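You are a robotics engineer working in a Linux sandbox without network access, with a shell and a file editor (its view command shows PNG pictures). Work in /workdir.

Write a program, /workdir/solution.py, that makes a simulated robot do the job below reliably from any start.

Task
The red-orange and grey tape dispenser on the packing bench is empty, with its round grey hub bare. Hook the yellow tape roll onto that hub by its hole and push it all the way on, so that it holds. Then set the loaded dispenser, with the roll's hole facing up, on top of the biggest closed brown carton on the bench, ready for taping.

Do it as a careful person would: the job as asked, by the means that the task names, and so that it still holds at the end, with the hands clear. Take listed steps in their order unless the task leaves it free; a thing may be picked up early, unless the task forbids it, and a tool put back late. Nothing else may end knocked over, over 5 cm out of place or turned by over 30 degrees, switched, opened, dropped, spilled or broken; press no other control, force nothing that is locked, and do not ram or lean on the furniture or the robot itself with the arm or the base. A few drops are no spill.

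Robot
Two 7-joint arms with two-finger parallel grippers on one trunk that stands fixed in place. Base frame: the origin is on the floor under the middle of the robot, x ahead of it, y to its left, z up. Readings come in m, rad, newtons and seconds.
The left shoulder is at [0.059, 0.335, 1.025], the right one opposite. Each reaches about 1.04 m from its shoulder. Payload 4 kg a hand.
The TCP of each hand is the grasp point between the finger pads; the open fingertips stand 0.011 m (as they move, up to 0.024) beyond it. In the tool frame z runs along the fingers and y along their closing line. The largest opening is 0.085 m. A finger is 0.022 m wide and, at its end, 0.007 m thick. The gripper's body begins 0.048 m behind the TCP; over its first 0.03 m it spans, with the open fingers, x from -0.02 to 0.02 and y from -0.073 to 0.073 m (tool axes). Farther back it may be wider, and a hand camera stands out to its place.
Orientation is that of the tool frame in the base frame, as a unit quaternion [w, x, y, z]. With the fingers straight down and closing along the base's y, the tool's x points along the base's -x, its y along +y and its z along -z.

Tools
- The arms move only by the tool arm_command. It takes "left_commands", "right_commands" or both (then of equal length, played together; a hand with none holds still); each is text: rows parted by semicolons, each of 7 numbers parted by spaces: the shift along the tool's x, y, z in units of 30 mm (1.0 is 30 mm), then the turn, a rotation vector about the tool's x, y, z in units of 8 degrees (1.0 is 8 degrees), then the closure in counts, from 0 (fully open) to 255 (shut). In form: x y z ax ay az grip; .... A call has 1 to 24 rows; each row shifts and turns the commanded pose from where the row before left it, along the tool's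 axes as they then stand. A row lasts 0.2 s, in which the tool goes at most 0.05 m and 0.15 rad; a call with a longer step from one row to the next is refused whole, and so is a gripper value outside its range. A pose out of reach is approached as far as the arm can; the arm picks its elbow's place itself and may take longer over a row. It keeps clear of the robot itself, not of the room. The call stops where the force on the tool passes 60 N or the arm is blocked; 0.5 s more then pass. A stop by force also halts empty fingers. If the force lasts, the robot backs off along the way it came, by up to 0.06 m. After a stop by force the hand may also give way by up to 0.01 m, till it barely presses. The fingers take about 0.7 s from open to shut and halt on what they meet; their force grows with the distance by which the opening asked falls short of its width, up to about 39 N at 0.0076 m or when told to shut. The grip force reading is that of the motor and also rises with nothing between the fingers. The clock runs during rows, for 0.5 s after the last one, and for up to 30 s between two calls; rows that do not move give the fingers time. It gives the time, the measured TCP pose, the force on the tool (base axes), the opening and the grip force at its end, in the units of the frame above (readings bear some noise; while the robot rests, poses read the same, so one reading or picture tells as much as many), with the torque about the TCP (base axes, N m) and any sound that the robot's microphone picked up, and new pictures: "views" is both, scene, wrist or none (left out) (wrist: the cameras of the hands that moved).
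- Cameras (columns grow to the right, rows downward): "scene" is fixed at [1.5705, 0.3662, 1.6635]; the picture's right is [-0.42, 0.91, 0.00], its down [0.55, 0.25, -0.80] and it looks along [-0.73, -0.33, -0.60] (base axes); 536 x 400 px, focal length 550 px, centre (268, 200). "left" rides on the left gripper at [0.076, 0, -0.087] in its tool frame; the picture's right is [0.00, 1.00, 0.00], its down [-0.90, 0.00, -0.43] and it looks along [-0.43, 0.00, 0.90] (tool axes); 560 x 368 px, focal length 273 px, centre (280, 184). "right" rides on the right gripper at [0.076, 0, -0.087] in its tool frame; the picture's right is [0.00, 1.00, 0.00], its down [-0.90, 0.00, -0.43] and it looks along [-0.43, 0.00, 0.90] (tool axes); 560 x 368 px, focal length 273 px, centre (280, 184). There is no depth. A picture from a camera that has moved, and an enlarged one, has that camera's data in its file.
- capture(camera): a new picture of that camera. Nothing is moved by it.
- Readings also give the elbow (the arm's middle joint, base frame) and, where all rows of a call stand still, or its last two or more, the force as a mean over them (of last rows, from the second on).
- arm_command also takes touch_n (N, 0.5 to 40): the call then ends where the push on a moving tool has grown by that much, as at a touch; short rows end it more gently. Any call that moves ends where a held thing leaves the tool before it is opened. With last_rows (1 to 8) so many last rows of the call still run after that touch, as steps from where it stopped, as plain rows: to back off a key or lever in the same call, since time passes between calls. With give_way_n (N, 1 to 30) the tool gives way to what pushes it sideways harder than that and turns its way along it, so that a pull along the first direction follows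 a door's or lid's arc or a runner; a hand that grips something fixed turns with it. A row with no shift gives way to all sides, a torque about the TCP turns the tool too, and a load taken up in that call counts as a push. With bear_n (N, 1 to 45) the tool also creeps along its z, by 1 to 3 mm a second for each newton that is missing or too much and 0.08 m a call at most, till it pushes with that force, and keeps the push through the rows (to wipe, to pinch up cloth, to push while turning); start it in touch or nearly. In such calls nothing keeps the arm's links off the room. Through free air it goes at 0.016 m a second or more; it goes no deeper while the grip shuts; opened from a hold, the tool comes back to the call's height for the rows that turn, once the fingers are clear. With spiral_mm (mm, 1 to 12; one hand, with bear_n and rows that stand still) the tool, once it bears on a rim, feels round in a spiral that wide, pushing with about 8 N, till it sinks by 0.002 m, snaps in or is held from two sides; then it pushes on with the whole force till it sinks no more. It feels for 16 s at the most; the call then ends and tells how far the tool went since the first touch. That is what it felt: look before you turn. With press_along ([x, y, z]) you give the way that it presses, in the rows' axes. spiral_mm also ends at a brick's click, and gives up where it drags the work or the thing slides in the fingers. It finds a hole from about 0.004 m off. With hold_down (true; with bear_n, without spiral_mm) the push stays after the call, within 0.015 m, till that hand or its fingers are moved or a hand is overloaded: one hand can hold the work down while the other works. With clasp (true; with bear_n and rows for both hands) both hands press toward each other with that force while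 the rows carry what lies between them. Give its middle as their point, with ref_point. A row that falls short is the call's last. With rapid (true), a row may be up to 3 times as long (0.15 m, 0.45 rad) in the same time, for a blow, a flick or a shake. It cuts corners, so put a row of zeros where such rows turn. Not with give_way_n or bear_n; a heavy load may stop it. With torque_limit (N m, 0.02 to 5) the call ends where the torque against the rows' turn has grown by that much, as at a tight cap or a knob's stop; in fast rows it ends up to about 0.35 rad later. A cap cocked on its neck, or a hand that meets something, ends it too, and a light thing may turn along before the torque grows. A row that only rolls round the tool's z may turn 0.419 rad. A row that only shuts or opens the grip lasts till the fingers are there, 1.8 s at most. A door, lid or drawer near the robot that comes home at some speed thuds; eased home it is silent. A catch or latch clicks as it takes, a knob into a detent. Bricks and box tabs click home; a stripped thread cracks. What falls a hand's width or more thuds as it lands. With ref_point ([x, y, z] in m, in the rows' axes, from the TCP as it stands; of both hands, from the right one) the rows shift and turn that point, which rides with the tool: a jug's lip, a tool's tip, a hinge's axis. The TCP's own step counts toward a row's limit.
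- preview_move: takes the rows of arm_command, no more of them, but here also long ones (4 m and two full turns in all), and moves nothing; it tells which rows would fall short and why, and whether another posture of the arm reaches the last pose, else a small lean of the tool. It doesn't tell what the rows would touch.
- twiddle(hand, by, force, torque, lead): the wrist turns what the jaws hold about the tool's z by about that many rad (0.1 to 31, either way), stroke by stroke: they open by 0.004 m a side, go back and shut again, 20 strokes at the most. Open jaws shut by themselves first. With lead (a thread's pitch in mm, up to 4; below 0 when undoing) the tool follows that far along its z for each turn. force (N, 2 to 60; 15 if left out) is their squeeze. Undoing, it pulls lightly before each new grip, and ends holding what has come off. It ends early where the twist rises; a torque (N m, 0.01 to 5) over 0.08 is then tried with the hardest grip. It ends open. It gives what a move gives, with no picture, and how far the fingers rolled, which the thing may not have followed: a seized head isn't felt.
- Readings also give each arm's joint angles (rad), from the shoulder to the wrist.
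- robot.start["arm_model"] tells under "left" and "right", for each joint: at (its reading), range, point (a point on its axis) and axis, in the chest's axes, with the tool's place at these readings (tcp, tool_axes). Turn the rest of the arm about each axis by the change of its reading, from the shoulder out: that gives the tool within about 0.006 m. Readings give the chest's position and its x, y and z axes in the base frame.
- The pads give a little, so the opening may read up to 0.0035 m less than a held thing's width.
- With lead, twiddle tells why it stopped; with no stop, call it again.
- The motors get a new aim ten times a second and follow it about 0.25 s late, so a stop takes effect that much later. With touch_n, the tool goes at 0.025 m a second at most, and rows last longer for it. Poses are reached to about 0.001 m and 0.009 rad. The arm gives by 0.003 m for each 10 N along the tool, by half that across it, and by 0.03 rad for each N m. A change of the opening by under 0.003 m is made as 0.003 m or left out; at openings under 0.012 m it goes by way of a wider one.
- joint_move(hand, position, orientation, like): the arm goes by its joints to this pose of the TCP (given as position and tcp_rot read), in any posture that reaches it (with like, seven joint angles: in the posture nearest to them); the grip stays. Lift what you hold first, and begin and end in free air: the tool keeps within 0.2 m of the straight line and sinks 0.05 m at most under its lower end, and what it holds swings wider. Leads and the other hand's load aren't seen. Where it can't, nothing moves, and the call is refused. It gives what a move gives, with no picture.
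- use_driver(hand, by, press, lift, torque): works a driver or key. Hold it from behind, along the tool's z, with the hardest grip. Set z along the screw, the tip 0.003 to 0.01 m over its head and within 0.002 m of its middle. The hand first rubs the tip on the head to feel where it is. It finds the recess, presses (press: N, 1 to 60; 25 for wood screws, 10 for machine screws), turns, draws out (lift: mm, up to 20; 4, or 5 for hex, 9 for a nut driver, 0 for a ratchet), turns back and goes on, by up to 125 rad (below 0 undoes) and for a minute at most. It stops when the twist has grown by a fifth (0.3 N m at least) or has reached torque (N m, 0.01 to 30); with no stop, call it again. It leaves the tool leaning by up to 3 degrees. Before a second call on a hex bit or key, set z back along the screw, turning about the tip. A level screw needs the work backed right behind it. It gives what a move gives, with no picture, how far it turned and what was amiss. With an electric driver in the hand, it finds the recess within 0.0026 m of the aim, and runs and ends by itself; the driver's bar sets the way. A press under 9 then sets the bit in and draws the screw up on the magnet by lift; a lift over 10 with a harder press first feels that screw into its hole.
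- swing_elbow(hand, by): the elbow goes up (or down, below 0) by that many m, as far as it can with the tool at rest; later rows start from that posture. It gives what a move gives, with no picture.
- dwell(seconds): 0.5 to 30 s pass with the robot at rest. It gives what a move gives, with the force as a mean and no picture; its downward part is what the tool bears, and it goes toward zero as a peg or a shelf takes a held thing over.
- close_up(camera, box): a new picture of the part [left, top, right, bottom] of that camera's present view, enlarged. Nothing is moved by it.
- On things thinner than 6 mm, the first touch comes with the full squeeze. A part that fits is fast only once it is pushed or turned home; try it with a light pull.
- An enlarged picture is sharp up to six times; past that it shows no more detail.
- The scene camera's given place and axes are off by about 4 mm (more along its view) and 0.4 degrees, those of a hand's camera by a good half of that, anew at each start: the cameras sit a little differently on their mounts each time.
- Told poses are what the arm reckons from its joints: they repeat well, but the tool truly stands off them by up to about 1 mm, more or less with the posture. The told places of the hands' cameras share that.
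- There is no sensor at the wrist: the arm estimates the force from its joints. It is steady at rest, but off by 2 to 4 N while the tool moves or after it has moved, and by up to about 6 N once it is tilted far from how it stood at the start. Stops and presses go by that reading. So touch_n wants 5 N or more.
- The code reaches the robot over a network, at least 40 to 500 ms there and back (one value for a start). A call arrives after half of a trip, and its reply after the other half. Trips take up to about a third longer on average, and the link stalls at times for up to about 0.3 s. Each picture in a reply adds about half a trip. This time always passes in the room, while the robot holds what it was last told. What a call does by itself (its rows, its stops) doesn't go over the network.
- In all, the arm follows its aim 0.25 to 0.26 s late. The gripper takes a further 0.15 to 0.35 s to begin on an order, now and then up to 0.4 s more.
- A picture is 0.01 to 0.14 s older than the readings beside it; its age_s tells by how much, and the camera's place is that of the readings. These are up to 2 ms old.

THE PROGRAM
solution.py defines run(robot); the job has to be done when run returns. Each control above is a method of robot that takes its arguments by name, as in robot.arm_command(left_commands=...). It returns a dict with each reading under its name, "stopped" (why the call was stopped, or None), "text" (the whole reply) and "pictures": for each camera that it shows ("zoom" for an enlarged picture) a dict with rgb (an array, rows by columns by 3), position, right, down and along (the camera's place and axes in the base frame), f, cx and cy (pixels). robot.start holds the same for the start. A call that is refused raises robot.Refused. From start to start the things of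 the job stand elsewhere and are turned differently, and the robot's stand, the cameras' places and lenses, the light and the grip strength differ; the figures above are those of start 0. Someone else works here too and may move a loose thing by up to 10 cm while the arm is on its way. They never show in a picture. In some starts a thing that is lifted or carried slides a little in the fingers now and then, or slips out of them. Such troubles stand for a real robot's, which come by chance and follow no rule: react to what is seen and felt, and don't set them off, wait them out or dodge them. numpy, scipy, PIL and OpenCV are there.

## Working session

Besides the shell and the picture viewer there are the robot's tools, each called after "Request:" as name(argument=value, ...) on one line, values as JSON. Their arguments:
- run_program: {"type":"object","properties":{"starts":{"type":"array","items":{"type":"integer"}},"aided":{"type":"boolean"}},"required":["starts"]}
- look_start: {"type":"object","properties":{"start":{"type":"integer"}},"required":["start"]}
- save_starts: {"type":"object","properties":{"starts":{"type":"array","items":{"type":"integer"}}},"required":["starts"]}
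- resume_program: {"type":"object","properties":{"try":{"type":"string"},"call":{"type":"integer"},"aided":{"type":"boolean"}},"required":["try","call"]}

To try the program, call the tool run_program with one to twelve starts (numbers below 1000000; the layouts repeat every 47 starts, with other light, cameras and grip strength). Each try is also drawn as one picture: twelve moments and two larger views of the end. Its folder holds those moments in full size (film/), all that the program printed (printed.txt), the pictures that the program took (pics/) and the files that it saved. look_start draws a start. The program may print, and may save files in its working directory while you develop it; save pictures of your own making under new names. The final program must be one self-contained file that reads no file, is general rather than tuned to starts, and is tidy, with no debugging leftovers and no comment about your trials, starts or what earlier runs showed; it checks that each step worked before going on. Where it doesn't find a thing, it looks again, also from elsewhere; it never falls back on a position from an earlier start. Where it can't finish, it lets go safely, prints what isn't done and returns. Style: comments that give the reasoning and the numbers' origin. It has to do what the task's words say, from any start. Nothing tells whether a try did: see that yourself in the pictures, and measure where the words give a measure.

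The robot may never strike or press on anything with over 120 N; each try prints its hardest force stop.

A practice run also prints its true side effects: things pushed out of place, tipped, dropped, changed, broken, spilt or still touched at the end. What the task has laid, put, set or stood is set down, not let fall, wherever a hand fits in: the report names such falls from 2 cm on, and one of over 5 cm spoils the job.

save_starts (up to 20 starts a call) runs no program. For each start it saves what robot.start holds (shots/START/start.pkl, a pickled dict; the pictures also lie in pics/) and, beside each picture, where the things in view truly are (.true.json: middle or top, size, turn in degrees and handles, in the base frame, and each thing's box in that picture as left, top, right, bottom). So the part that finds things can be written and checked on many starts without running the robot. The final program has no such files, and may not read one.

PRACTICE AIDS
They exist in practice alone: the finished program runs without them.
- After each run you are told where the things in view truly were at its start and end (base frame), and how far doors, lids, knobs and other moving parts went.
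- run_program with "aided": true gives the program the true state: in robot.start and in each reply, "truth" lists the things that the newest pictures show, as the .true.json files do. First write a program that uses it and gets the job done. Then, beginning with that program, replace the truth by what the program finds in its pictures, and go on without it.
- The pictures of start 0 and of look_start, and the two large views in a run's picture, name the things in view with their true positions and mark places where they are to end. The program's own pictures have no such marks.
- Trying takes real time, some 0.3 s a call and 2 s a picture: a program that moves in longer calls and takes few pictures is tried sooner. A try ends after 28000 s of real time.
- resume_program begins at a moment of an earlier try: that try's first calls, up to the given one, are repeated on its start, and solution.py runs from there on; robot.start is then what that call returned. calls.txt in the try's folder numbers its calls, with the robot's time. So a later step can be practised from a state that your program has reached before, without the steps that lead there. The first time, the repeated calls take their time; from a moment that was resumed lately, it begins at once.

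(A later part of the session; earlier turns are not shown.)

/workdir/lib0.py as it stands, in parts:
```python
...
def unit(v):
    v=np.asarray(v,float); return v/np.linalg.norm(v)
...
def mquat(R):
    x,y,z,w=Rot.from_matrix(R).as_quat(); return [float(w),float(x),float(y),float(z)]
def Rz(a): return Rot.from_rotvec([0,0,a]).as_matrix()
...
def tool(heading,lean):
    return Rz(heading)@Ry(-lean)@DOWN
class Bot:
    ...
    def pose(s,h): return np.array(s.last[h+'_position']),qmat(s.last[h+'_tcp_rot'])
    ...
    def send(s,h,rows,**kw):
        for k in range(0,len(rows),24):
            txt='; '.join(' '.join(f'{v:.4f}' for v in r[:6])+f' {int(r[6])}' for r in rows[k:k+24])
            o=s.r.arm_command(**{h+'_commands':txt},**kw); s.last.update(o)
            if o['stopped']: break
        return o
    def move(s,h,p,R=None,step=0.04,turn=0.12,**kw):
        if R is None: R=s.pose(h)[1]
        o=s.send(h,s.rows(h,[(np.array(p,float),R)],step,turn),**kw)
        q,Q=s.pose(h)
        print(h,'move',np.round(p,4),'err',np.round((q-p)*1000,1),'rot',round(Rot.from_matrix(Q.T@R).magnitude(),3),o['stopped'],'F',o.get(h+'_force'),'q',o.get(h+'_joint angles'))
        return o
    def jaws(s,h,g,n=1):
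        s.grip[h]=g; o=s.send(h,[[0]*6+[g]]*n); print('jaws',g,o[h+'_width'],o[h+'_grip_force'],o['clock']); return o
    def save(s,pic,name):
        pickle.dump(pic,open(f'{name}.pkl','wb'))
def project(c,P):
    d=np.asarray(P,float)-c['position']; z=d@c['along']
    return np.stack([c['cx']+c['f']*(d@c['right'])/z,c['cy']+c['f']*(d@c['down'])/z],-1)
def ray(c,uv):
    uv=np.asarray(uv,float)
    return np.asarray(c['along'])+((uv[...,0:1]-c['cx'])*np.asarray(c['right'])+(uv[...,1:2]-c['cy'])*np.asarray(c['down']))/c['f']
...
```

```bash
cd /workdir; ls runs/004_start2 runs/004_start2/*/; cat runs/004_start2/calls.txt | cut -c1-150; head -c 3500 runs/004_start2/printed.txt; cat > sheet.py <<'E'
import sys,cv2,numpy as np
out=sys.argv[1]; cols=int(sys.argv[2]); ims=[cv2.imread(f) for f in sys.argv[3:]]
H=max(i.shape[0] for i in ims); W=max(i.shape[1] for i in ims)
o=[]
for f,i in zip(sys.argv[3:],ims):
    c=np.zeros((H,W,3),np.uint8); c[:i.shape[0],:i.shape[1]]=i
    cv2.putText(c,f[-34:],(3,14),0,0.45,(255,0,255),1); o.append(c)
while len(o)%cols: o.append(o[0]*0)
cv2.imwrite(out,np.vstack([np.hstack(o[k:k+cols]) for k in range(0,len(o),cols)]))
E
python3 sheet.py v/a.png 3 runs/004_start2/pics/*zoom*.png
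```

```text
runs/004_start2:
calls.txt
film
film.png
pics
printed.txt
solution.py
w0.pkl
w1.pkl
w2.pkl
w3.pkl
w4.pkl
w5.pkl
z0.pkl
z1.pkl
z2.pkl
z3.pkl
z4.pkl
z5.pkl
zs.pkl

runs/004_start2/film/:
00_0s.png
01_6s.png
02_6s.png
03_11s.png
04_17s.png
05_17s.png
06_25s.png
07_25s.png
08_31s.png
09_35s.png
10_35s.png
11_36s.png

runs/004_start2/pics/:
000_left.json
000_left.png
000_right.json
000_right.png
000_scene.json
000_scene.png
001_left.json
001_left.png
002_zoom.json
002_zoom.png
003_left.json
003_left.png
005_zoom.json
005_zoom.png
006_left.json
006_left.png
007_zoom.json
007_zoom.png
008_left.json
008_left.png
010_zoom.json
010_zoom.png
012_right.json
012_right.png
014_zoom.json
014_zoom.png
015_right.json
015_right.png
016_zoom.json
016_zoom.png
028_scene.json
028_scene.png
029_zoom.json
029_zoom.png
1 2.8 s arm_command
2 3.1 s close_up
3 6.2 s arm_command
4 6.5 s close_up
5 8.8 s arm_command
6 9.1 s close_up
7 11.4 s arm_command
8 11.7 s close_up
9 14.5 s arm_command
10 17.4 s arm_command
11 17.6 s close_up
12 21.0 s arm_command
13 21.2 s close_up
14 24.8 s arm_command
15 25.6 s arm_command
16 26.9 s arm_command
17 28.2 s arm_command
18 29.5 s arm_command
19 30.7 s arm_command
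20 32.0 s arm_command
21 33.3 s arm_command
22 35.2 s arm_command
23 35.4 s capture
24 35.6 s close_up
25 35.9 s preview_move
26 36.2 s preview_move
[{'name': 'dispenser hub', 'centre': [0.643, 0.074, 0.743], 'moves': 'turns', 'axis': [0.0, 0.0, 1.0], 'pivot': [0.643, 0.074, 0.71], 'now': -0.0, 'shut_open': [0.0, 360.0]}, {'name': 'tape dispenser', 'centre': [0.648, 0.053, 0.749], 'size': [0.151, 0.104, 0.079], 'yaw': -134.0, 'tilt': 0, 'foot_top_z': [0.71, 0.789]}, {'name': 'big carton', 'centre': [0.832, -0.19, 0.775], 'size': [0.23, 0.16, 0.13], 'yaw': -116.0, 'tilt': 0, 'foot_top_z': [0.71, 0.84]}]
left move [0.6772 0.044  0.9089] err [-75.9  40.8  62.5] rot 0.161 None F [-1.6, 0.5, 1.5] q [0.374, 1.119, -0.215, 0.281, 0.136, 2.049, 2.897]
clock: 2.8
left_position: [0.6013, 0.0848, 0.9714]
left_tcp_rot: [-0.151, 0.103, 0.983, 0.023]
left_force: [-1.6, 0.5, 1.5]
left_moment: [-0.14, -0.05, 0.18]
left_width: 0.0851
left_grip_force: 0.2
left_joint angles: [0.374, 1.119, -0.215, 0.281, 0.136, 2.049, 2.897]
left_elbow: [0.4139, 0.1969, 1.21]
left hand out of reach, approached as far as the arm can: row 7 (row 7: joint 6 at its end (1 is at the shoulder); short by 0.026 m and 0.035 rad)
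right_position: [0.4983, -0.2173, 1.0266]
right_tcp_rot: [0.001, 0.001, 1.0, 0.001]
right_force: [0.2, 0.2, -0.6]
right_moment: [0.0, 0.04, 0.16]
right_width: 0.0851
right_grip_force: 0.1
right_joint angles: [-0.389, 0.576, -1.082, 1.45, 0.508, 1.415, 2.438]
right_elbow: [0.2641, -0.4228, 1.3811]
left joints allow a turn about the tool's z of: [0.175, -6.109]
chest position: [-0.0001, 0.0002, 1.0248]
chest axes: [[1.0, 0.0, 0.0], [0.0, 1.0, 0.0], [0.0, 0.0, 1.0]]
dict_keys(['stopped', 'text', 'clock', 'left_position', 'left_tcp_rot', 'left_force', 'left_moment', 'left_width', 'left_grip_force', 'left_joint angles', 'left_elbow', 'left hand out of reach, approached as far as the arm can', 'right_position', 'right_tcp_rot', 'right_force', 'right_moment', 'right_width', 'right_grip_force', 'right_joint angles', 'right_elbow', "left joints allow a turn about the tool's z of", 'chest position', 'chest axes', 'truth', 'pictures'])
1.84 times; it has an f, cx and cy of its own
dict_keys(['stopped', 'text', '1.84 times; it has an f, cx and cy of its own', 'truth', 'pictures'])
{'position': array([0.5564, 0.0924, 1.078 ]), 'right': array([0.2113, 0.9774, 0.0142]), 'down': array([ 0.9676, -0.2112,  0.1384]), 'along': array([ 0.1383, -0.0154, -0.9902]), 'f': 501.5, 'cx': 316.8, 'cy': 103.0, 'age_s': 0.027, 'rgb': (368, 560, 3)} 260.2836149424904 228.0047148841259
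left move [0.6173 0.1319 0.8979] err [-2.2 -7.1 12.5] rot 0.202 None F [0.6, -0.7, 0.9] q [-0.192, 1.511, -2.08, 1.286, 1.625, 1.878, 3.065]
left move [0.5544 0.082  0.8888] err [-0.7 -0.7  0.2] rot 0.003 None F [-1.2, 1.4, 2.0] q [-0.183, 1.426, -1.861, 1.792, 1.756, 1.716, 1.859]
left move [0.6807 0.0979 0.912 ] err [-70.5  -9.3 -13. ] rot 1.067 None F [-0.9, 0.6, 1.8] q [-0.213, 1.452, -1.918, 1.428, 1.595, 1.669, 3.067]
left move [0.45 0.3  1.05] err [-2.2 -0.1 -1.1] rot 0.012 None F [-0.8, -0.8, 0.7] q [-0.771, 0.876, -1.826, 1.602, 0.859, 1.737, 2.145]
right move [0.5737 0.0124 0.8979] err [-0.2 -0.7 -0.2] rot 0.004 None F [-0.1, -0.1, -1.1] q [0.117, 0.862, -0.935, 1.435, 0.93, 0.977, 2.398]
right move [ 0.642  -0.0314  0.8979] err [-26.3  16.6  -0.9] rot 0.37 None F [0.3, -0.1, 1.1] q [-0.07, 1.452, -1.897, 1.262, 1.578, 1.618, 3.061]
right move [ 0.45 -0.3   1.05] err [-0.4  0.5 -0.2] rot 0.007 None F [1.2, 0.7, -0.2] q [-0.756, 0.873, -1.813, 1.585, 0.857, 1.749, 2.154]
jaws 0 0.0851 0.0 25.6
jaws 50 0.0685 0.0 26.9
jaws 100 0.0518 0.0 28.2
jaw
```

View /workdir/v/a.png

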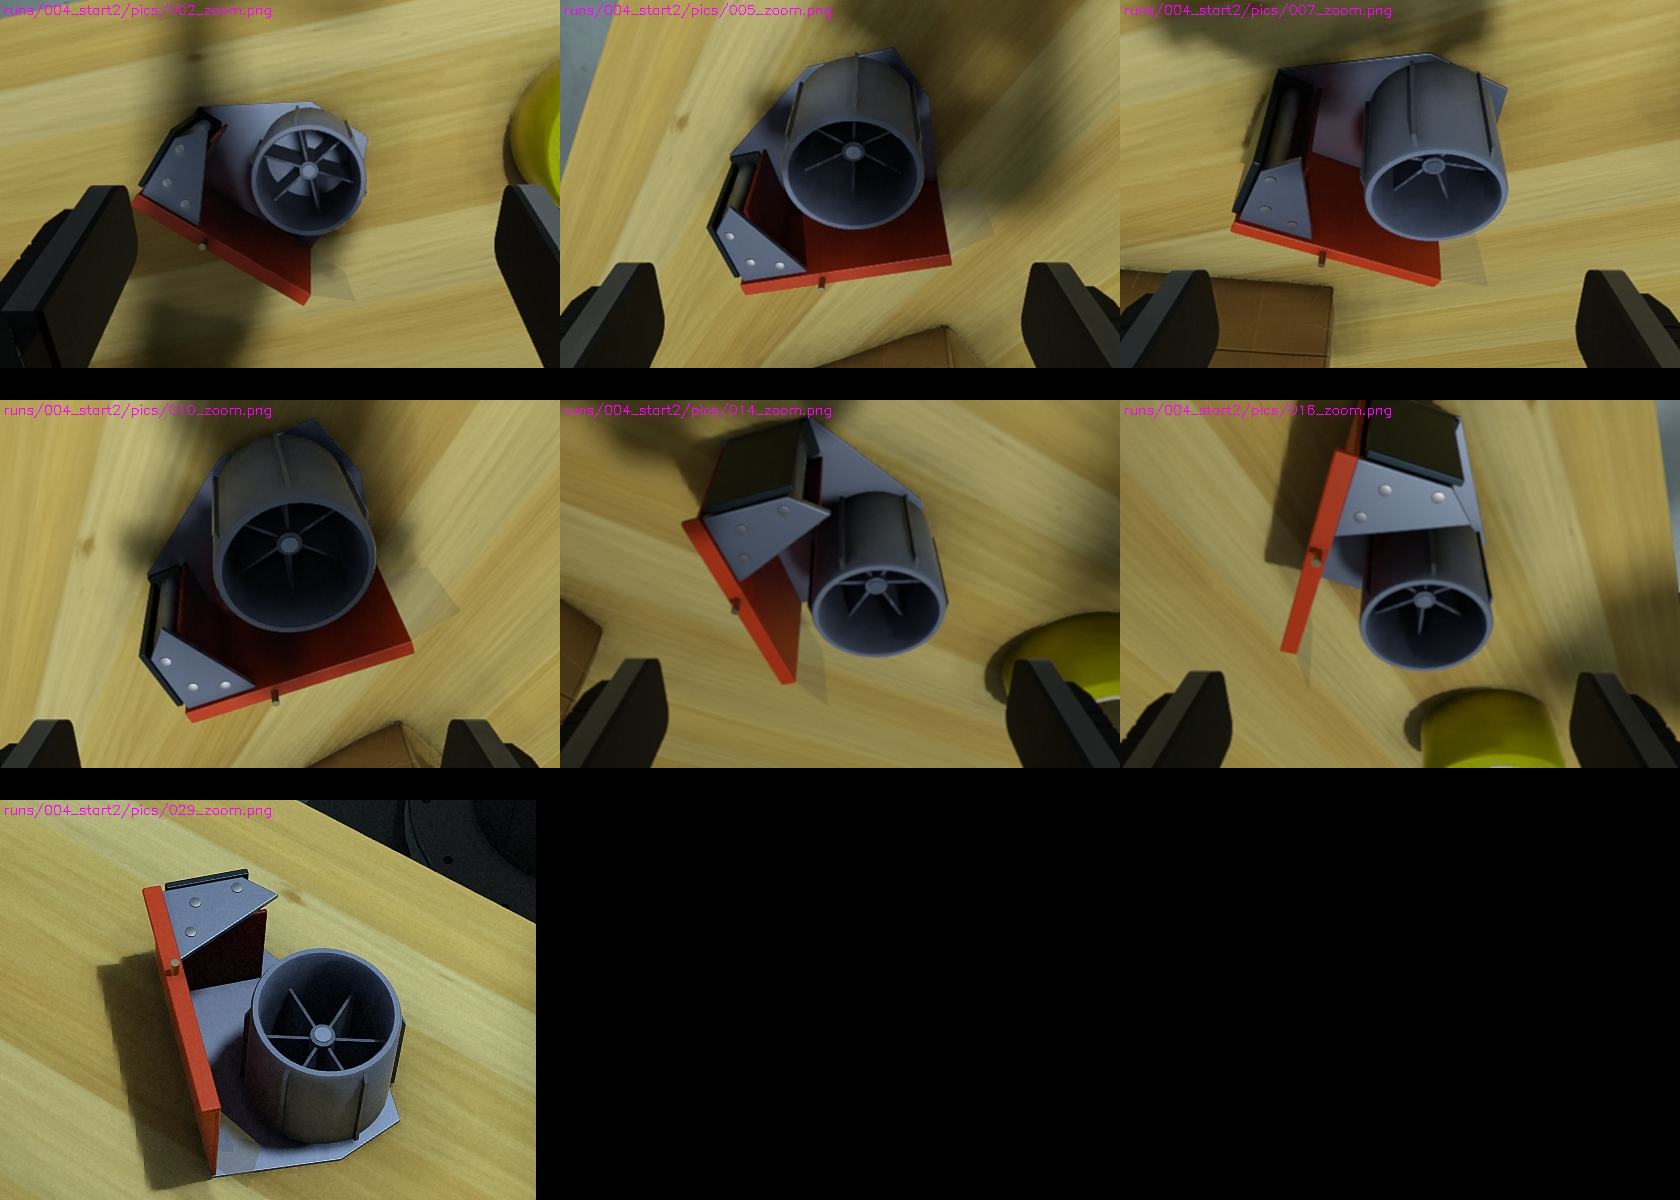

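```bash
cd /workdir; cat > m1.py <<'E'
from lib0 import *
d='runs/004_start2/'
C=[pickle.load(open(d+f'z{k}.pkl','rb')) for k in [0,1,2,3,4,5,'s']]
hub=np.array([0.643,0.074,0]); R=Rz(np.radians(-134))
def tri(obs):
    A=np.zeros((3,3));b=np.zeros(3)
    for k,uv in obs.items():
        r=unit(ray(C[k],uv)); M=np.eye(3)-np.outer(r,r); A+=M; b+=M@C[k]['position']
    P=np.linalg.solve(A,b); return (R.T@(P-hub)).round(4),[np.round(np.linalg.norm(project(C[k],P)-uv),1) for k,uv in obs.items()]
print('red far outer',tri({0:(304,305),1:(391,265),2:(317,287),3:(414,253),4:(222,285),5:(161,251)}))
print('red far inner',tri({0:(310,297),1:(389,254),2:(321,279),3:(411,241),4:(235,282),5:(177,254)}))
print('red cheek outer',tri({0:(131,206),1:(186,294),2:(111,231),3:(192,323),4:(122,122),5:(218,50)}))
print('pin top',tri({0:(202,247),1:(262,287),2:(201,264),3:(275,303),4:(175,210),5:(196,163)}))
print('hub pin',tri({0:(309,171),1:(293,152),2:(314,166),3:(289,145),4:(316,186),5:(305,200)}))
print('cheek tip',tri({0:(211,129),1:(170,206),2:(181,157),3:(163,228),4:(270,112),5:(351,125)}))
print('cheek base',tri({0:(199,226),1:(246,271),2:(191,238),3:(255,286),4:(181,181),5:(214,136)}))
ims=[]
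for z in [0.78,0.712]:
  for k in [0,3,6]:
    xs=np.arange(-0.09,0.13,0.0004); ys=np.arange(0.11,-0.09,-0.0004)
    X,Y=np.meshgrid(xs,ys); P=np.stack([X,Y,X*0+z],-1)@R.T+hub
    uv=project(C[k],P).astype(np.float32)
    im=cv2.remap(C[k]['rgb'],uv[...,0],uv[...,1],cv2.INTER_CUBIC)[...,::-1].copy()
    im=(255*(im/255.)**0.7).astype(np.uint8)
    for g in np.arange(-0.08,0.13,0.02):
        u=int((g+0.09)/0.0004); cv2.line(im,(u,0),(u,8),(0,0,255)); cv2.putText(im,f'{g*1000:.0f}',(u-8,20),0,0.35,(255,0,0))
        v=int((0.11-g)/0.0004); cv2.line(im,(0,v),(8,v),(0,0,255)); cv2.putText(im,f'{g*1000:.0f}',(10,v+4),0,0.35,(255,0,0))
    for r in [0.038,0.0585]: cv2.circle(im,(int(0.09/0.0004),int(0.11/0.0004)),int(r/0.0004),(0,255,0))
    ims.append(im)
cv2.imwrite('v/a.png',np.vstack([np.hstack(ims[:3]),np.hstack(ims[3:])]))
E
python3 m1.py
```

```text
red far outer (array([-0.0395,  0.0713,  0.7801]), [np.float64(1.9), np.float64(1.8), np.float64(3.4), np.float64(1.6), np.float64(3.1), np.float64(4.5)])
red far inner (array([-0.0394,  0.0635,  0.7795]), [np.float64(4.4), np.float64(1.2), np.float64(1.1), np.float64(1.6), np.float64(3.0), np.float64(5.0)])
red cheek outer (array([0.0853, 0.0697, 0.7812]), [np.float64(3.3), np.float64(0.9), np.float64(1.4), np.float64(0.6), np.float64(5.5), np.float64(2.6)])
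pin top (array([0.0353, 0.0664, 0.7886]), [np.float64(3.1), np.float64(1.3), np.float64(1.8), np.float64(0.9), np.float64(4.2), np.float64(2.1)])
hub pin (array([3.000e-04, 1.500e-03, 7.548e-01]), [np.float64(1.6), np.float64(0.6), np.float64(1.4), np.float64(0.4), np.float64(0.9), np.float64(1.6)])
cheek tip (array([0.0687, 0.0059, 0.7767]), [np.float64(2.0), np.float64(1.3), np.float64(1.6), np.float64(0.5), np.float64(1.5), np.float64(1.2)])
cheek base (array([0.0439, 0.0612, 0.778 ]), [np.float64(2.8), np.float64(0.8), np.float64(1.4), np.float64(0.4), np.float64(4.1), np.float64(1.4)])
```

View /workdir/v/a.png

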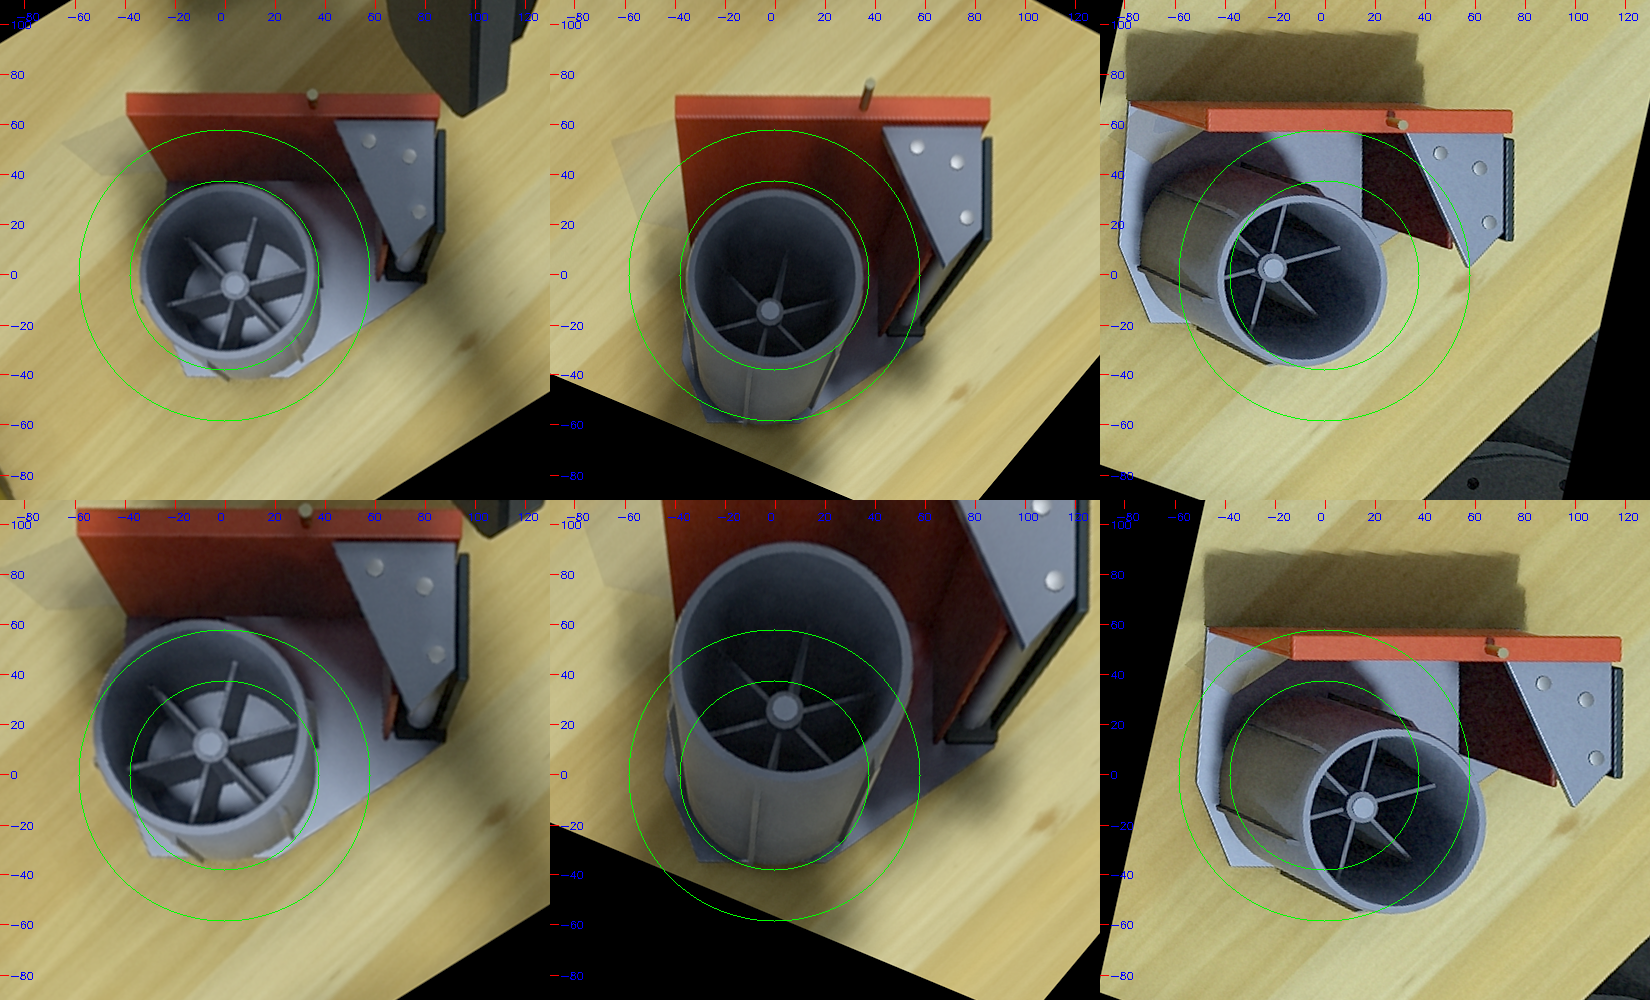

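```bash
cd /workdir; cat >> lib0.py <<'E'
def tool2(heading,lean): return tool(heading,lean)@Rz(np.pi)
SH={'left':np.array([0.059,0.335,1.025]),'right':np.array([0.059,-0.335,1.025])}
def head(h,p): return np.arctan2(p[1]-SH[h][1],p[0]-SH[h][0])
def rollhand(b,h):
    b.send(h,[[0,0,0,0,0,-180/8/8,0]]*8); print(b.last[h+'_joint angles'],b.last[h+'_tcp_rot'])
def snap(b,h,name,P=None,half=110):
    o=b.r.capture(camera=h); c=o['pictures'][h]; b.save(c,name)
    if P is not None:
        u,v=project(c,P); H,W=c['rgb'].shape[:2]
        z=b.r.close_up(camera=h,box=[int(max(0,u-half)),int(max(0,v-half*.7)),int(min(W,u+half)),int(min(H,v+half*.7))]); b.save(z['pictures']['zoom'],name+'z')
    for t in o.get('truth',[]): print('   T',t['name'],t['centre'],t.get('yaw'),t.get('tilt'),t.get('now'))
    return o
def lat(hd): return np.array([-np.sin(hd),np.cos(hd),0])
UP=np.array([0,0,1.])
E
cat > e2.py <<'E'
def run(robot):
    b=Bot(robot)
    T={t['name']:t for t in robot.start['truth']}
    roll=np.array(T['wide tape roll']['centre']); roll[2]=0.77
    hub=np.array(T['dispenser hub']['centre']); hub[2]=0.776
    rollhand(b,'left'); rollhand(b,'right')
    ln=np.radians(35)
    hd=head('left',roll); R=tool2(hd,ln)
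    g=roll+lat(hd)*0.048-UP*0.008
    b.grip['left']=100
    b.move('left',roll+UP*0.12-0.03*R[:,2],R); snap(b,'left','r0',roll)
    b.move('left',g+UP*0.06,R); snap(b,'left','r1')
    b.move('left',g,R,step=0.015,touch_n=10); snap(b,'left','r2')
    b.jaws('left',255)
    o=b.move('left',g+UP*0.10,R,step=0.02); print(robot.dwell(seconds=0.6)['left_force']); snap(b,'left','r3')
    hd=head('left',hub); R=tool2(hd,ln)
    g=hub+lat(hd)*0.048+UP*(0.06-0.008)
    b.move('left',g+UP*0.03+lat(hd)*0.10,R); snap(b,'left','r4')
    b.move('left',g+UP*0.03,R); snap(b,'left','r5')
    b.move('left',g+UP*0.008,R); snap(b,'left','r6'); snap(b,'scene','s6',hub,50)
    for d in np.arange(0,0.034,0.003):
        o=b.move('left',g-UP*d,R,step=0.003,touch_n=15)
        if o['stopped']: print(o['text']); break
    snap(b,'left','r7'); snap(b,'scene','s7',hub,50)
    b.jaws('left',130); snap(b,'left','r8')
    p,_=b.pose('left'); b.move('left',p+UP*0.06,R); snap(b,'scene','s8',hub,50)
    b.grip['left']=0
    b.move('left',hub+UP*0.085,R); snap(b,'left','r9')
E
cat lib0.py e2.py > solution.py
```

```text
(no output)
```

Request:
run_program(starts=[13], aided=true)

```text
start 13: the program ran to its end; ended at 44 s after 36 calls; force stops 0; side effects: none; picture: runs/005_start13/film.png
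truly, at the start (base frame, m): dispenser hub middle [0.756, 0.057, 0.743], turned to -0.0 degrees (shut 0.0, open 360.0); tape dispenser middle [0.765, 0.076, 0.749], turned 7.0 degrees; big carton middle [0.873, -0.285, 0.775], turned 36.0 degrees; wide tape roll middle [0.67, 0.23, 0.74], turned -90.0 degrees
truly, at the end (base frame, m): dispenser hub middle [0.756, 0.056, 0.743], turned to 2.2 degrees (shut 0.0, open 360.0); tape dispenser middle [0.765, 0.076, 0.749], turned 7.0 degrees; big carton middle [0.873, -0.285, 0.775], turned 36.0 degrees; wide tape roll middle [0.764, 0.058, 0.808], turned -94.0 degrees; packing carton middle [0.93, 0.415, 0.773], turned -90.0 degrees; paper strip middle [1.065, -0.167, 0.711], its own corners [[1.045, -0.163, 0.71], [1.082, -0.177, 0.71], [1.085, -0.172, 0.71], [1.048, -0.157, 0.71]], 100% lying open; small carton middle [1.171, 0.084, 0.755], turned -91.0 degrees; small carton middle [1.17, -0.028, 0.755], turned -91.0 degrees
truly, parts that move: dispenser hub turns from 0 (shut) to 360 (open) degrees: -0 at the start, -0.2 to 2.7 on the way, 2.2 at the end; packing carton front flap turns from -90 (shut) to 60 (open) degrees: 6 at the start, 6 to 6 on the way, 6 at the end
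lies on the row's line, as far along as the tool got
   T dispenser hub [0.756, 0.056, 0.743] None None 2.4
   T tape dispenser [0.765, 0.076, 0.749] 7.0 0 None
   T big carton [0.873, -0.285, 0.775] 36.0 0 None
   T wide tape roll [0.765, 0.057, 0.811] -98.0 4 None
   T packing carton [0.93, 0.415, 0.773] -90.0 0 None
   T small carton [1.171, 0.084, 0.755] -91.0 0 None
   T paper strip [1.065, -0.167, 0.711] None None None
   T small carton [1.17, -0.028, 0.755] -91.0 0 None
   T dispenser hub [0.756, 0.056, 0.743] None None 2.5
   T tape dispenser [0.765, 0.076, 0.749] 7.0 0 None
   T big carton [0.873, -0.285, 0.775] 36.0 0 None
   T wide tape roll [0.765, 0.057, 0.811] -98.0 4 None
   T packing carton [0.93, 0.415, 0.773] -90.0 0 None
   T small carton [1.171, 0.084, 0.755] -91.0 0 None
   T paper strip [1.065, -0.167, 0.711] None None None
   T small carton [1.17, -0.028, 0.755] -91.0 0 None
jaws 130 0.0415 0.1 38.4
   T dispenser hub [0.756, 0.056, 0.743] None None 2.2
   T tape dispenser [0.765, 0.076, 0.749] 7.0 0 None
   T big carton [0.873, -0.285, 0.775] 36.0 0 None
   T wide tape roll [0.764, 0.058, 0.808] -94.0 0 None
   T packing carton [0.93, 0.415, 0.773] -90.0 0 None
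   T small carton [1.171, 0.084, 0.755] -91.0 0 None
   T paper strip [1.065, -0.167, 0.711] None None None
   T small carton [1.17, -0.028, 0.755] -91.0 0 None
left move [0.7754 0.1004 0.8891] err [-0.2  0.7 -2.1] rot 0.004 None F [0.0, -1.7, 2.0] q [2.957, -1.004, 2.232, 1.337, 1.19, 0.648, -0.658]
   T dispenser hub [0.756, 0.056, 0.743] None None 2.2
   T tape dispenser [0.765, 0.076, 0.749] 7.0 0 None
   T big carton [0.873, -0.285, 0.775] 36.0 0 None
   T wide tape roll [0.764, 0.058, 0.808] -94.0 0 None
   T packing carton [0.93, 0.415, 0.773] -90.0 0 None
   T small carton [1.171, 0.084, 0.755] -91.0 0 None
   T paper strip [1.065, -0.167, 0.711] None None None
   T small carton [1.17, -0.028, 0.755] -91.0 0 None
left move [0.756 0.057 0.861] err [1.  0.5 0.5] rot 0.006 None F [-0.2, -1.0, 0.5] q [3.06, -1.014, 2.293, 1.368, 1.286, 0.625, -0.836]
   T dispenser hub [0.756, 0.056, 0.743] None None 2.2
   T tape dispenser [0.765, 0.076, 0.749] 7.0 0 None
   T big carton [0.873, -0.285, 0.775] 36.0 0 None
   T wide tape roll [0.764, 0.058, 0.808] -94.0 0 None
   T packing carton [0.93, 0.415, 0.773] -90.0 0 None
   T paper strip [1.065, -0.167, 0.711] None None None
   T small carton [1.171, 0.084, 0.755] -91.0 0 None
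   T small carton [1.17, -0.028, 0.755] -91.0 0 None
```

```bash
cd /workdir; grep -v -e carton -e paper -e "T disp" -e "T tape" runs/005_start13/printed.txt; python3 sheet.py v/a.png 3 $(ls runs/005_start13/pics/*.png | grep -v -e 000_ -e scene)
```

```text
[2.66, -0.304, 2.388, 1.555, 0.208, 1.368, -0.295] [0.001, 1.0, 0.002, -0.002]
[-0.377, 0.929, -2.063, 1.417, 0.927, 2.051, 3.063] [0.003, -0.602, 0.799, 0.0]
left move [0.653  0.2329 0.9146] err [ 0.5 -0.1  1. ] rot 0.004 None F [-0.4, -1.1, 0.5] q [2.967, -0.531, 2.745, 1.876, 0.852, 0.218, -0.73]
   T wide tape roll [0.67, 0.23, 0.74] -90.0 0 None
left move [0.6781 0.2773 0.822 ] err [0.4 0.3 0.4] rot 0.003 None F [-1.3, -1.1, 1.4] q [3.061, -0.719, 3.03, 1.869, 0.6, -0.058, -0.422]
   T wide tape roll [0.67, 0.23, 0.74] -90.0 0 None
left move [0.6781 0.2773 0.762 ] err [ 0.4 -0.5 -0.7] rot 0.004 None F [0.0, 0.7, 1.1] q [3.058, -0.855, 3.021, 1.88, 0.113, -0.192, 0.082]
   T wide tape roll [0.67, 0.23, 0.74] -90.0 0 None
jaws 255 0.0252 48.9 16.2
left move [0.6781 0.2773 0.862 ] err [-0.6  0.8 -0.9] rot 0.004 None F [-0.5, 0.2, -0.2] q [3.009, -0.644, 2.955, 1.852, 0.105, 0.052, 0.08]
[-0.9, 0.3, -0.3]
   T wide tape roll [0.673, 0.233, 0.84] -87.0 1 None
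left move [0.8108 0.1945 0.858 ] err [ 0.1 -0.3  0.5] rot 0.006 None F [-1.6, -0.4, -1.2] q [2.969, -0.951, 2.635, 1.281, 0.508, 0.414, -0.049]
   T wide tape roll [0.797, 0.151, 0.837] -99.0 1 None
   T marker cap [1.16, 0.386, 0.719] -168.0 90 None
left move [0.7738 0.1016 0.858 ] err [-0.5 -0.5  0.4] rot 0.007 None F [-0.1, 0.1, 0.2] q [3.063, -0.953, 2.496, 1.358, 0.986, 0.475, -0.579]
   T wide tape roll [0.761, 0.056, 0.837] -100.0 6 None
left move [0.7738 0.1016 0.836 ] err [0.1 0.4 0.5] rot 0.005 None F [0.5, -1.1, -0.1] q [3.058, -0.986, 2.503, 1.381, 1.075, 0.428, -0.66]
   T wide tape roll [0.762, 0.058, 0.816] -100.0 6 None
   T wide tape roll [0.762, 0.058, 0.816] -100.0 6 None
left move [0.7738 0.1016 0.828 ] err [0.3 0.4 4.7] rot 0.007 None F [-0.8, 0.6, 7.1] q [3.056, -0.997, 2.496, 1.372, 1.072, 0.436, -0.653]
left move [0.7738 0.1016 0.825 ] err [0.4 0.1 7.5] rot 0.011 None F [-0.4, 0.7, 14.3] q [3.033, -1.012, 2.45, 1.372, 1.124, 0.457, -0.681]
left move [0.7738 0.1016 0.822 ] err [ 0.8 -0.3  9.7] rot 0.015 None F [-2.1, 3.3, 25.8] q [3.014, -1.033, 2.402, 1.365, 1.171, 0.492, -0.7]
left move [0.7738 0.1016 0.819 ] err [ 1.4 -0.5 10.8] rot 0.005 None F [-1.6, 4.2, 37.6] q [3.005, -1.047, 2.372, 1.37, 1.244, 0.51, -0.752]
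left move [0.7738 0.1016 0.816 ] err [ 2.4  0.2 13.7] rot 0.032 stopped in row 5 (left hand): the force on the tool changed by as much as was asked; the commanded pose now lies on the row's line, as far along as the tool got F [-0.3, 0.7, 3.3] q [2.991, -1.059, 2.337, 1.367, 1.269, 0.534, -0.785]
clock: 34.2
left_position: [0.7762, 0.1018, 0.8297]
left_tcp_rot: [0.063, 0.94, -0.166, 0.292]
left_force: [-0.3, 0.7, 3.3]
left_moment: [0.36, 0.07, 0.25]
left_width: 0.0244
left_grip_force: 49.0
left_joint angles: [2.991, -1.059, 2.337, 1.367, 1.269, 0.534, -0.785]
left_elbow: [0.423, 0.369, 1.2349]
right_position: [0.4162, -0.194, 1.1233]
right_tcp_rot: [0.002, -0.601, 0.799, 0.0]
right_force: [-1.3, 0.8, 1.1]
right_moment: [0.02, 0.0, 0.0]
right_width: 0.0852
right_grip_force: 0.1
right_joint angles: [-0.377, 0.927, -2.061, 1.415, 0.927, 2.051, 3.061]
right_elbow: [0.3639, -0.466, 1.282]
left joints allow a turn about the tool's z of: [3.84, -2.269]
chest position: [-0.0003, -0.0, 1.0248]
chest axes: [[1.0, 0.0, 0.0001], [0.0, 1.0, 0.0], [-0.0001, 0.0, 1.0]]
stopped in row 5 (left hand): the force on the tool changed by as much as was asked; the commanded pose now lies on the row's line, as far along as the tool got
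   T wide tape roll [0.765, 0.057, 0.811] -98.0 4 None
   T wide tape roll [0.765, 0.057, 0.811] -98.0 4 None
jaws 130 0.0415 0.1 38.4
   T wide tape roll [0.764, 0.058, 0.808] -94.0 0 None
left move [0.7754 0.1004 0.8891] err [-0.2  0.7 -2.1] rot 0.004 None F [0.0, -1.7, 2.0] q [2.957, -1.004, 2.232, 1.337, 1.19, 0.648, -0.658]
   T wide tape roll [0.764, 0.058, 0.808] -94.0 0 None
left move [0.756 0.057 0.861] err [1.  0.5 0.5] rot 0.006 None F [-0.2, -1.0, 0.5] q [3.06, -1.014, 2.293, 1.368, 1.286, 0.625, -0.836]
   T wide tape roll [0.764, 0.058, 0.808] -94.0 0 None
```

View /workdir/v/a.png

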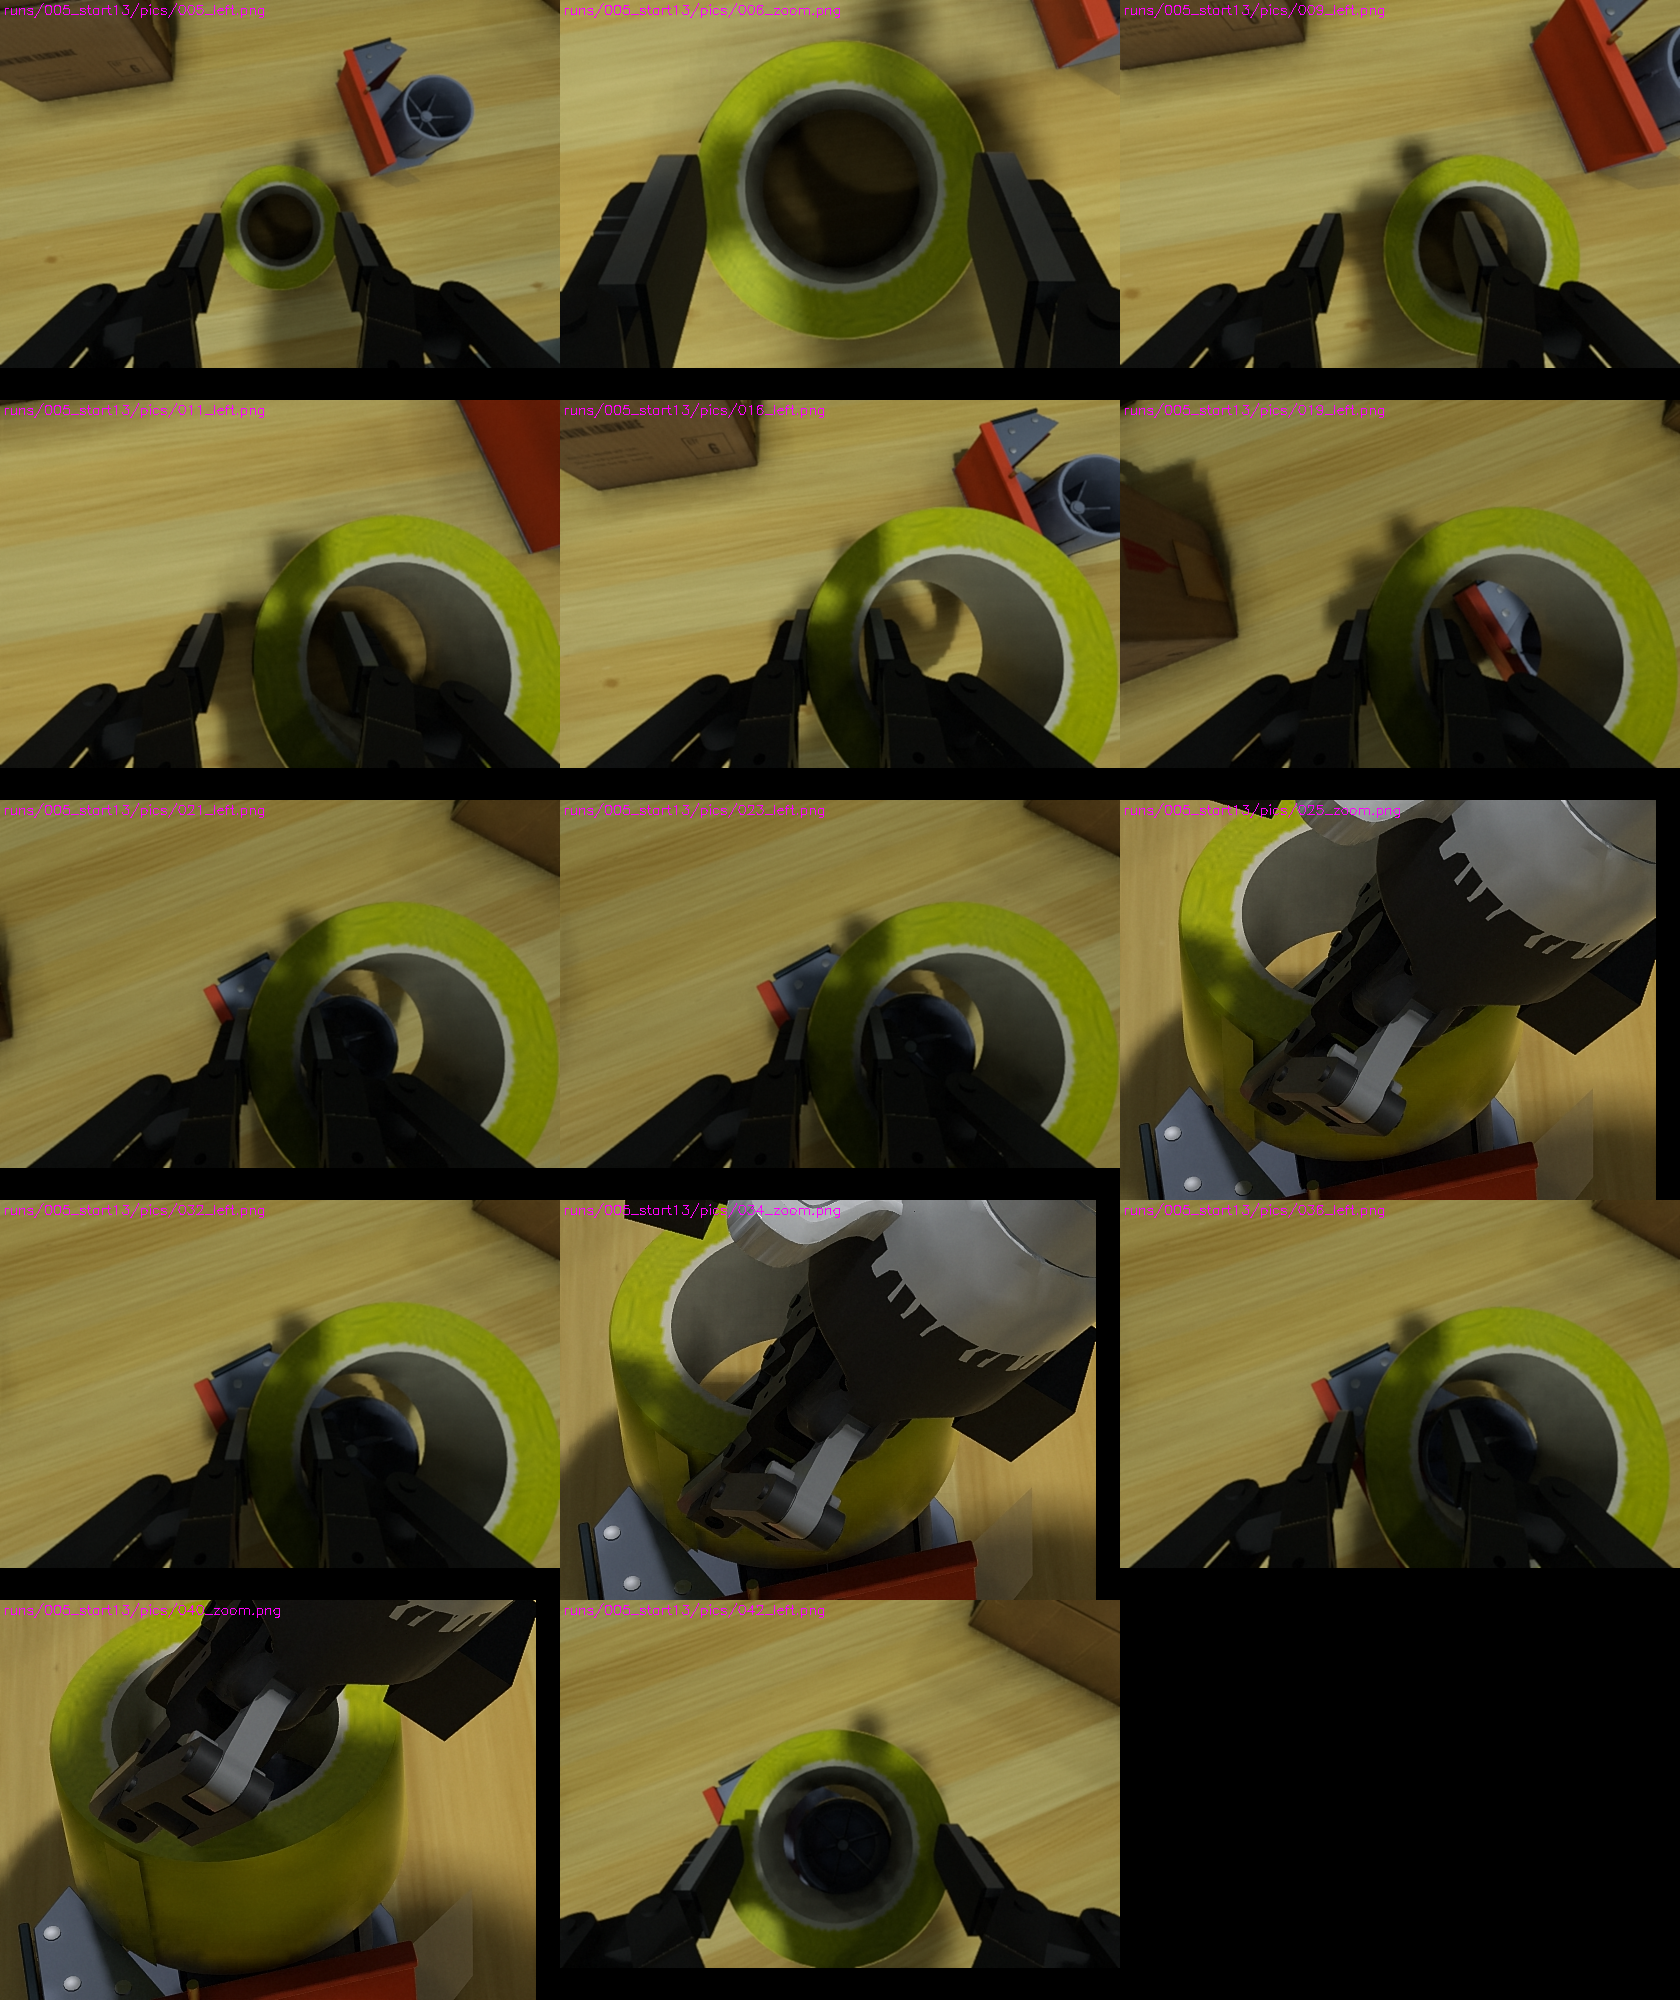

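```bash
cd /workdir; python3 - <<'E'
s=open('lib0.py').read()
s=s.replace("""    for t in o.get('truth',[]): print('   T',t['name'],t['centre'],t.get('yaw'),t.get('tilt'),t.get('now'))
""","""    tr(o)
""")
s+='''
def tr(o):
    T={t['name']:t for t in o.get('truth',[])}
    print('   T',[(n[:9],T[n]['centre'],T[n].get('yaw',T[n].get('now')),T[n].get('tilt')) for n in ['wide tape roll','dispenser hub','tape dispenser'] if n in T])
    return T
def jm(b,h,p,R,like):
    o=b.r.joint_move(hand=h,position=[float(v) for v in p],orientation=mquat(R),like=like); b.last.update(o)
    print('jm',h,o['clock'],o[h+'_position'],o[h+'_joint angles'],o[h+'_elbow'],o['stopped'])
'''
open('lib0.py','w').write(s)
E
cat > e2.py <<'E'
def run(robot):
    b=Bot(robot)
    T={t['name']:t for t in robot.start['truth']}
    roll=np.array(T['wide tape roll']['centre']); roll[2]=0.77
    hub=np.array(T['dispenser hub']['centre']); hub[2]=0.776
    ln=np.radians(35)
    jm(b,'left',[0.62,0.3,1.05],tool2(0,ln),[0,0.4,0,1.6,0,0.5,0])
    jm(b,'right',[0.62,-0.33,1.05],tool2(0,ln),[0,0.4,0,1.6,0,0.5,0])
    hd=head('left',roll); R=tool2(hd,ln)
    g=roll+lat(hd)*0.048-UP*0.008
    b.grip['left']=100
    b.move('left',g+UP*0.06,R)
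    b.move('left',g,R,step=0.015,touch_n=10)
    b.jaws('left',255)
    o=b.move('left',g+UP*0.10,R,step=0.02); snap(b,'left','r3')
    hd=head('left',hub); R=tool2(hd,ln)
    g=hub+lat(hd)*0.048+UP*(0.06-0.008)
    b.move('left',g+UP*0.03,R); T=tr(snap(b,'left','r5'))
    g[:2]+=(hub-T['wide tape roll']['centre'])[:2]
    b.move('left',g+UP*0.008,R); snap(b,'left','r6')
    for d in np.arange(0,0.04,0.003):
        o=b.move('left',g-UP*d,R,step=0.003,touch_n=15)
        if o['stopped'] or o['left_force'][2]>15: print(o['text']); break
    snap(b,'left','r7'); snap(b,'scene','s7',hub,50)
    b.jaws('left',130); snap(b,'left','r8')
    p,_=b.pose('left'); b.move('left',p+UP*0.05,R)
    b.grip['left']=0
    b.move('left',hub+UP*0.085,R); T=tr(snap(b,'left','r9'))
    top=T['wide tape roll']['centre'][2]+0.03
    for z in np.arange(top+0.02,0.765,-0.003):
        o=b.move('left',np.r_[hub[:2]-0.003*R[:2,2],z],R,step=0.003)
        if o['stopped'] or o['left_force'][2]>48: print(o['text']); break
    snap(b,'left','r10'); snap(b,'scene','s10',hub,50)
    b.move('left',hub+UP*0.085,R); snap(b,'left','r11',hub,130)
E
cat lib0.py e2.py > solution.py
```

```text
(no output)
```

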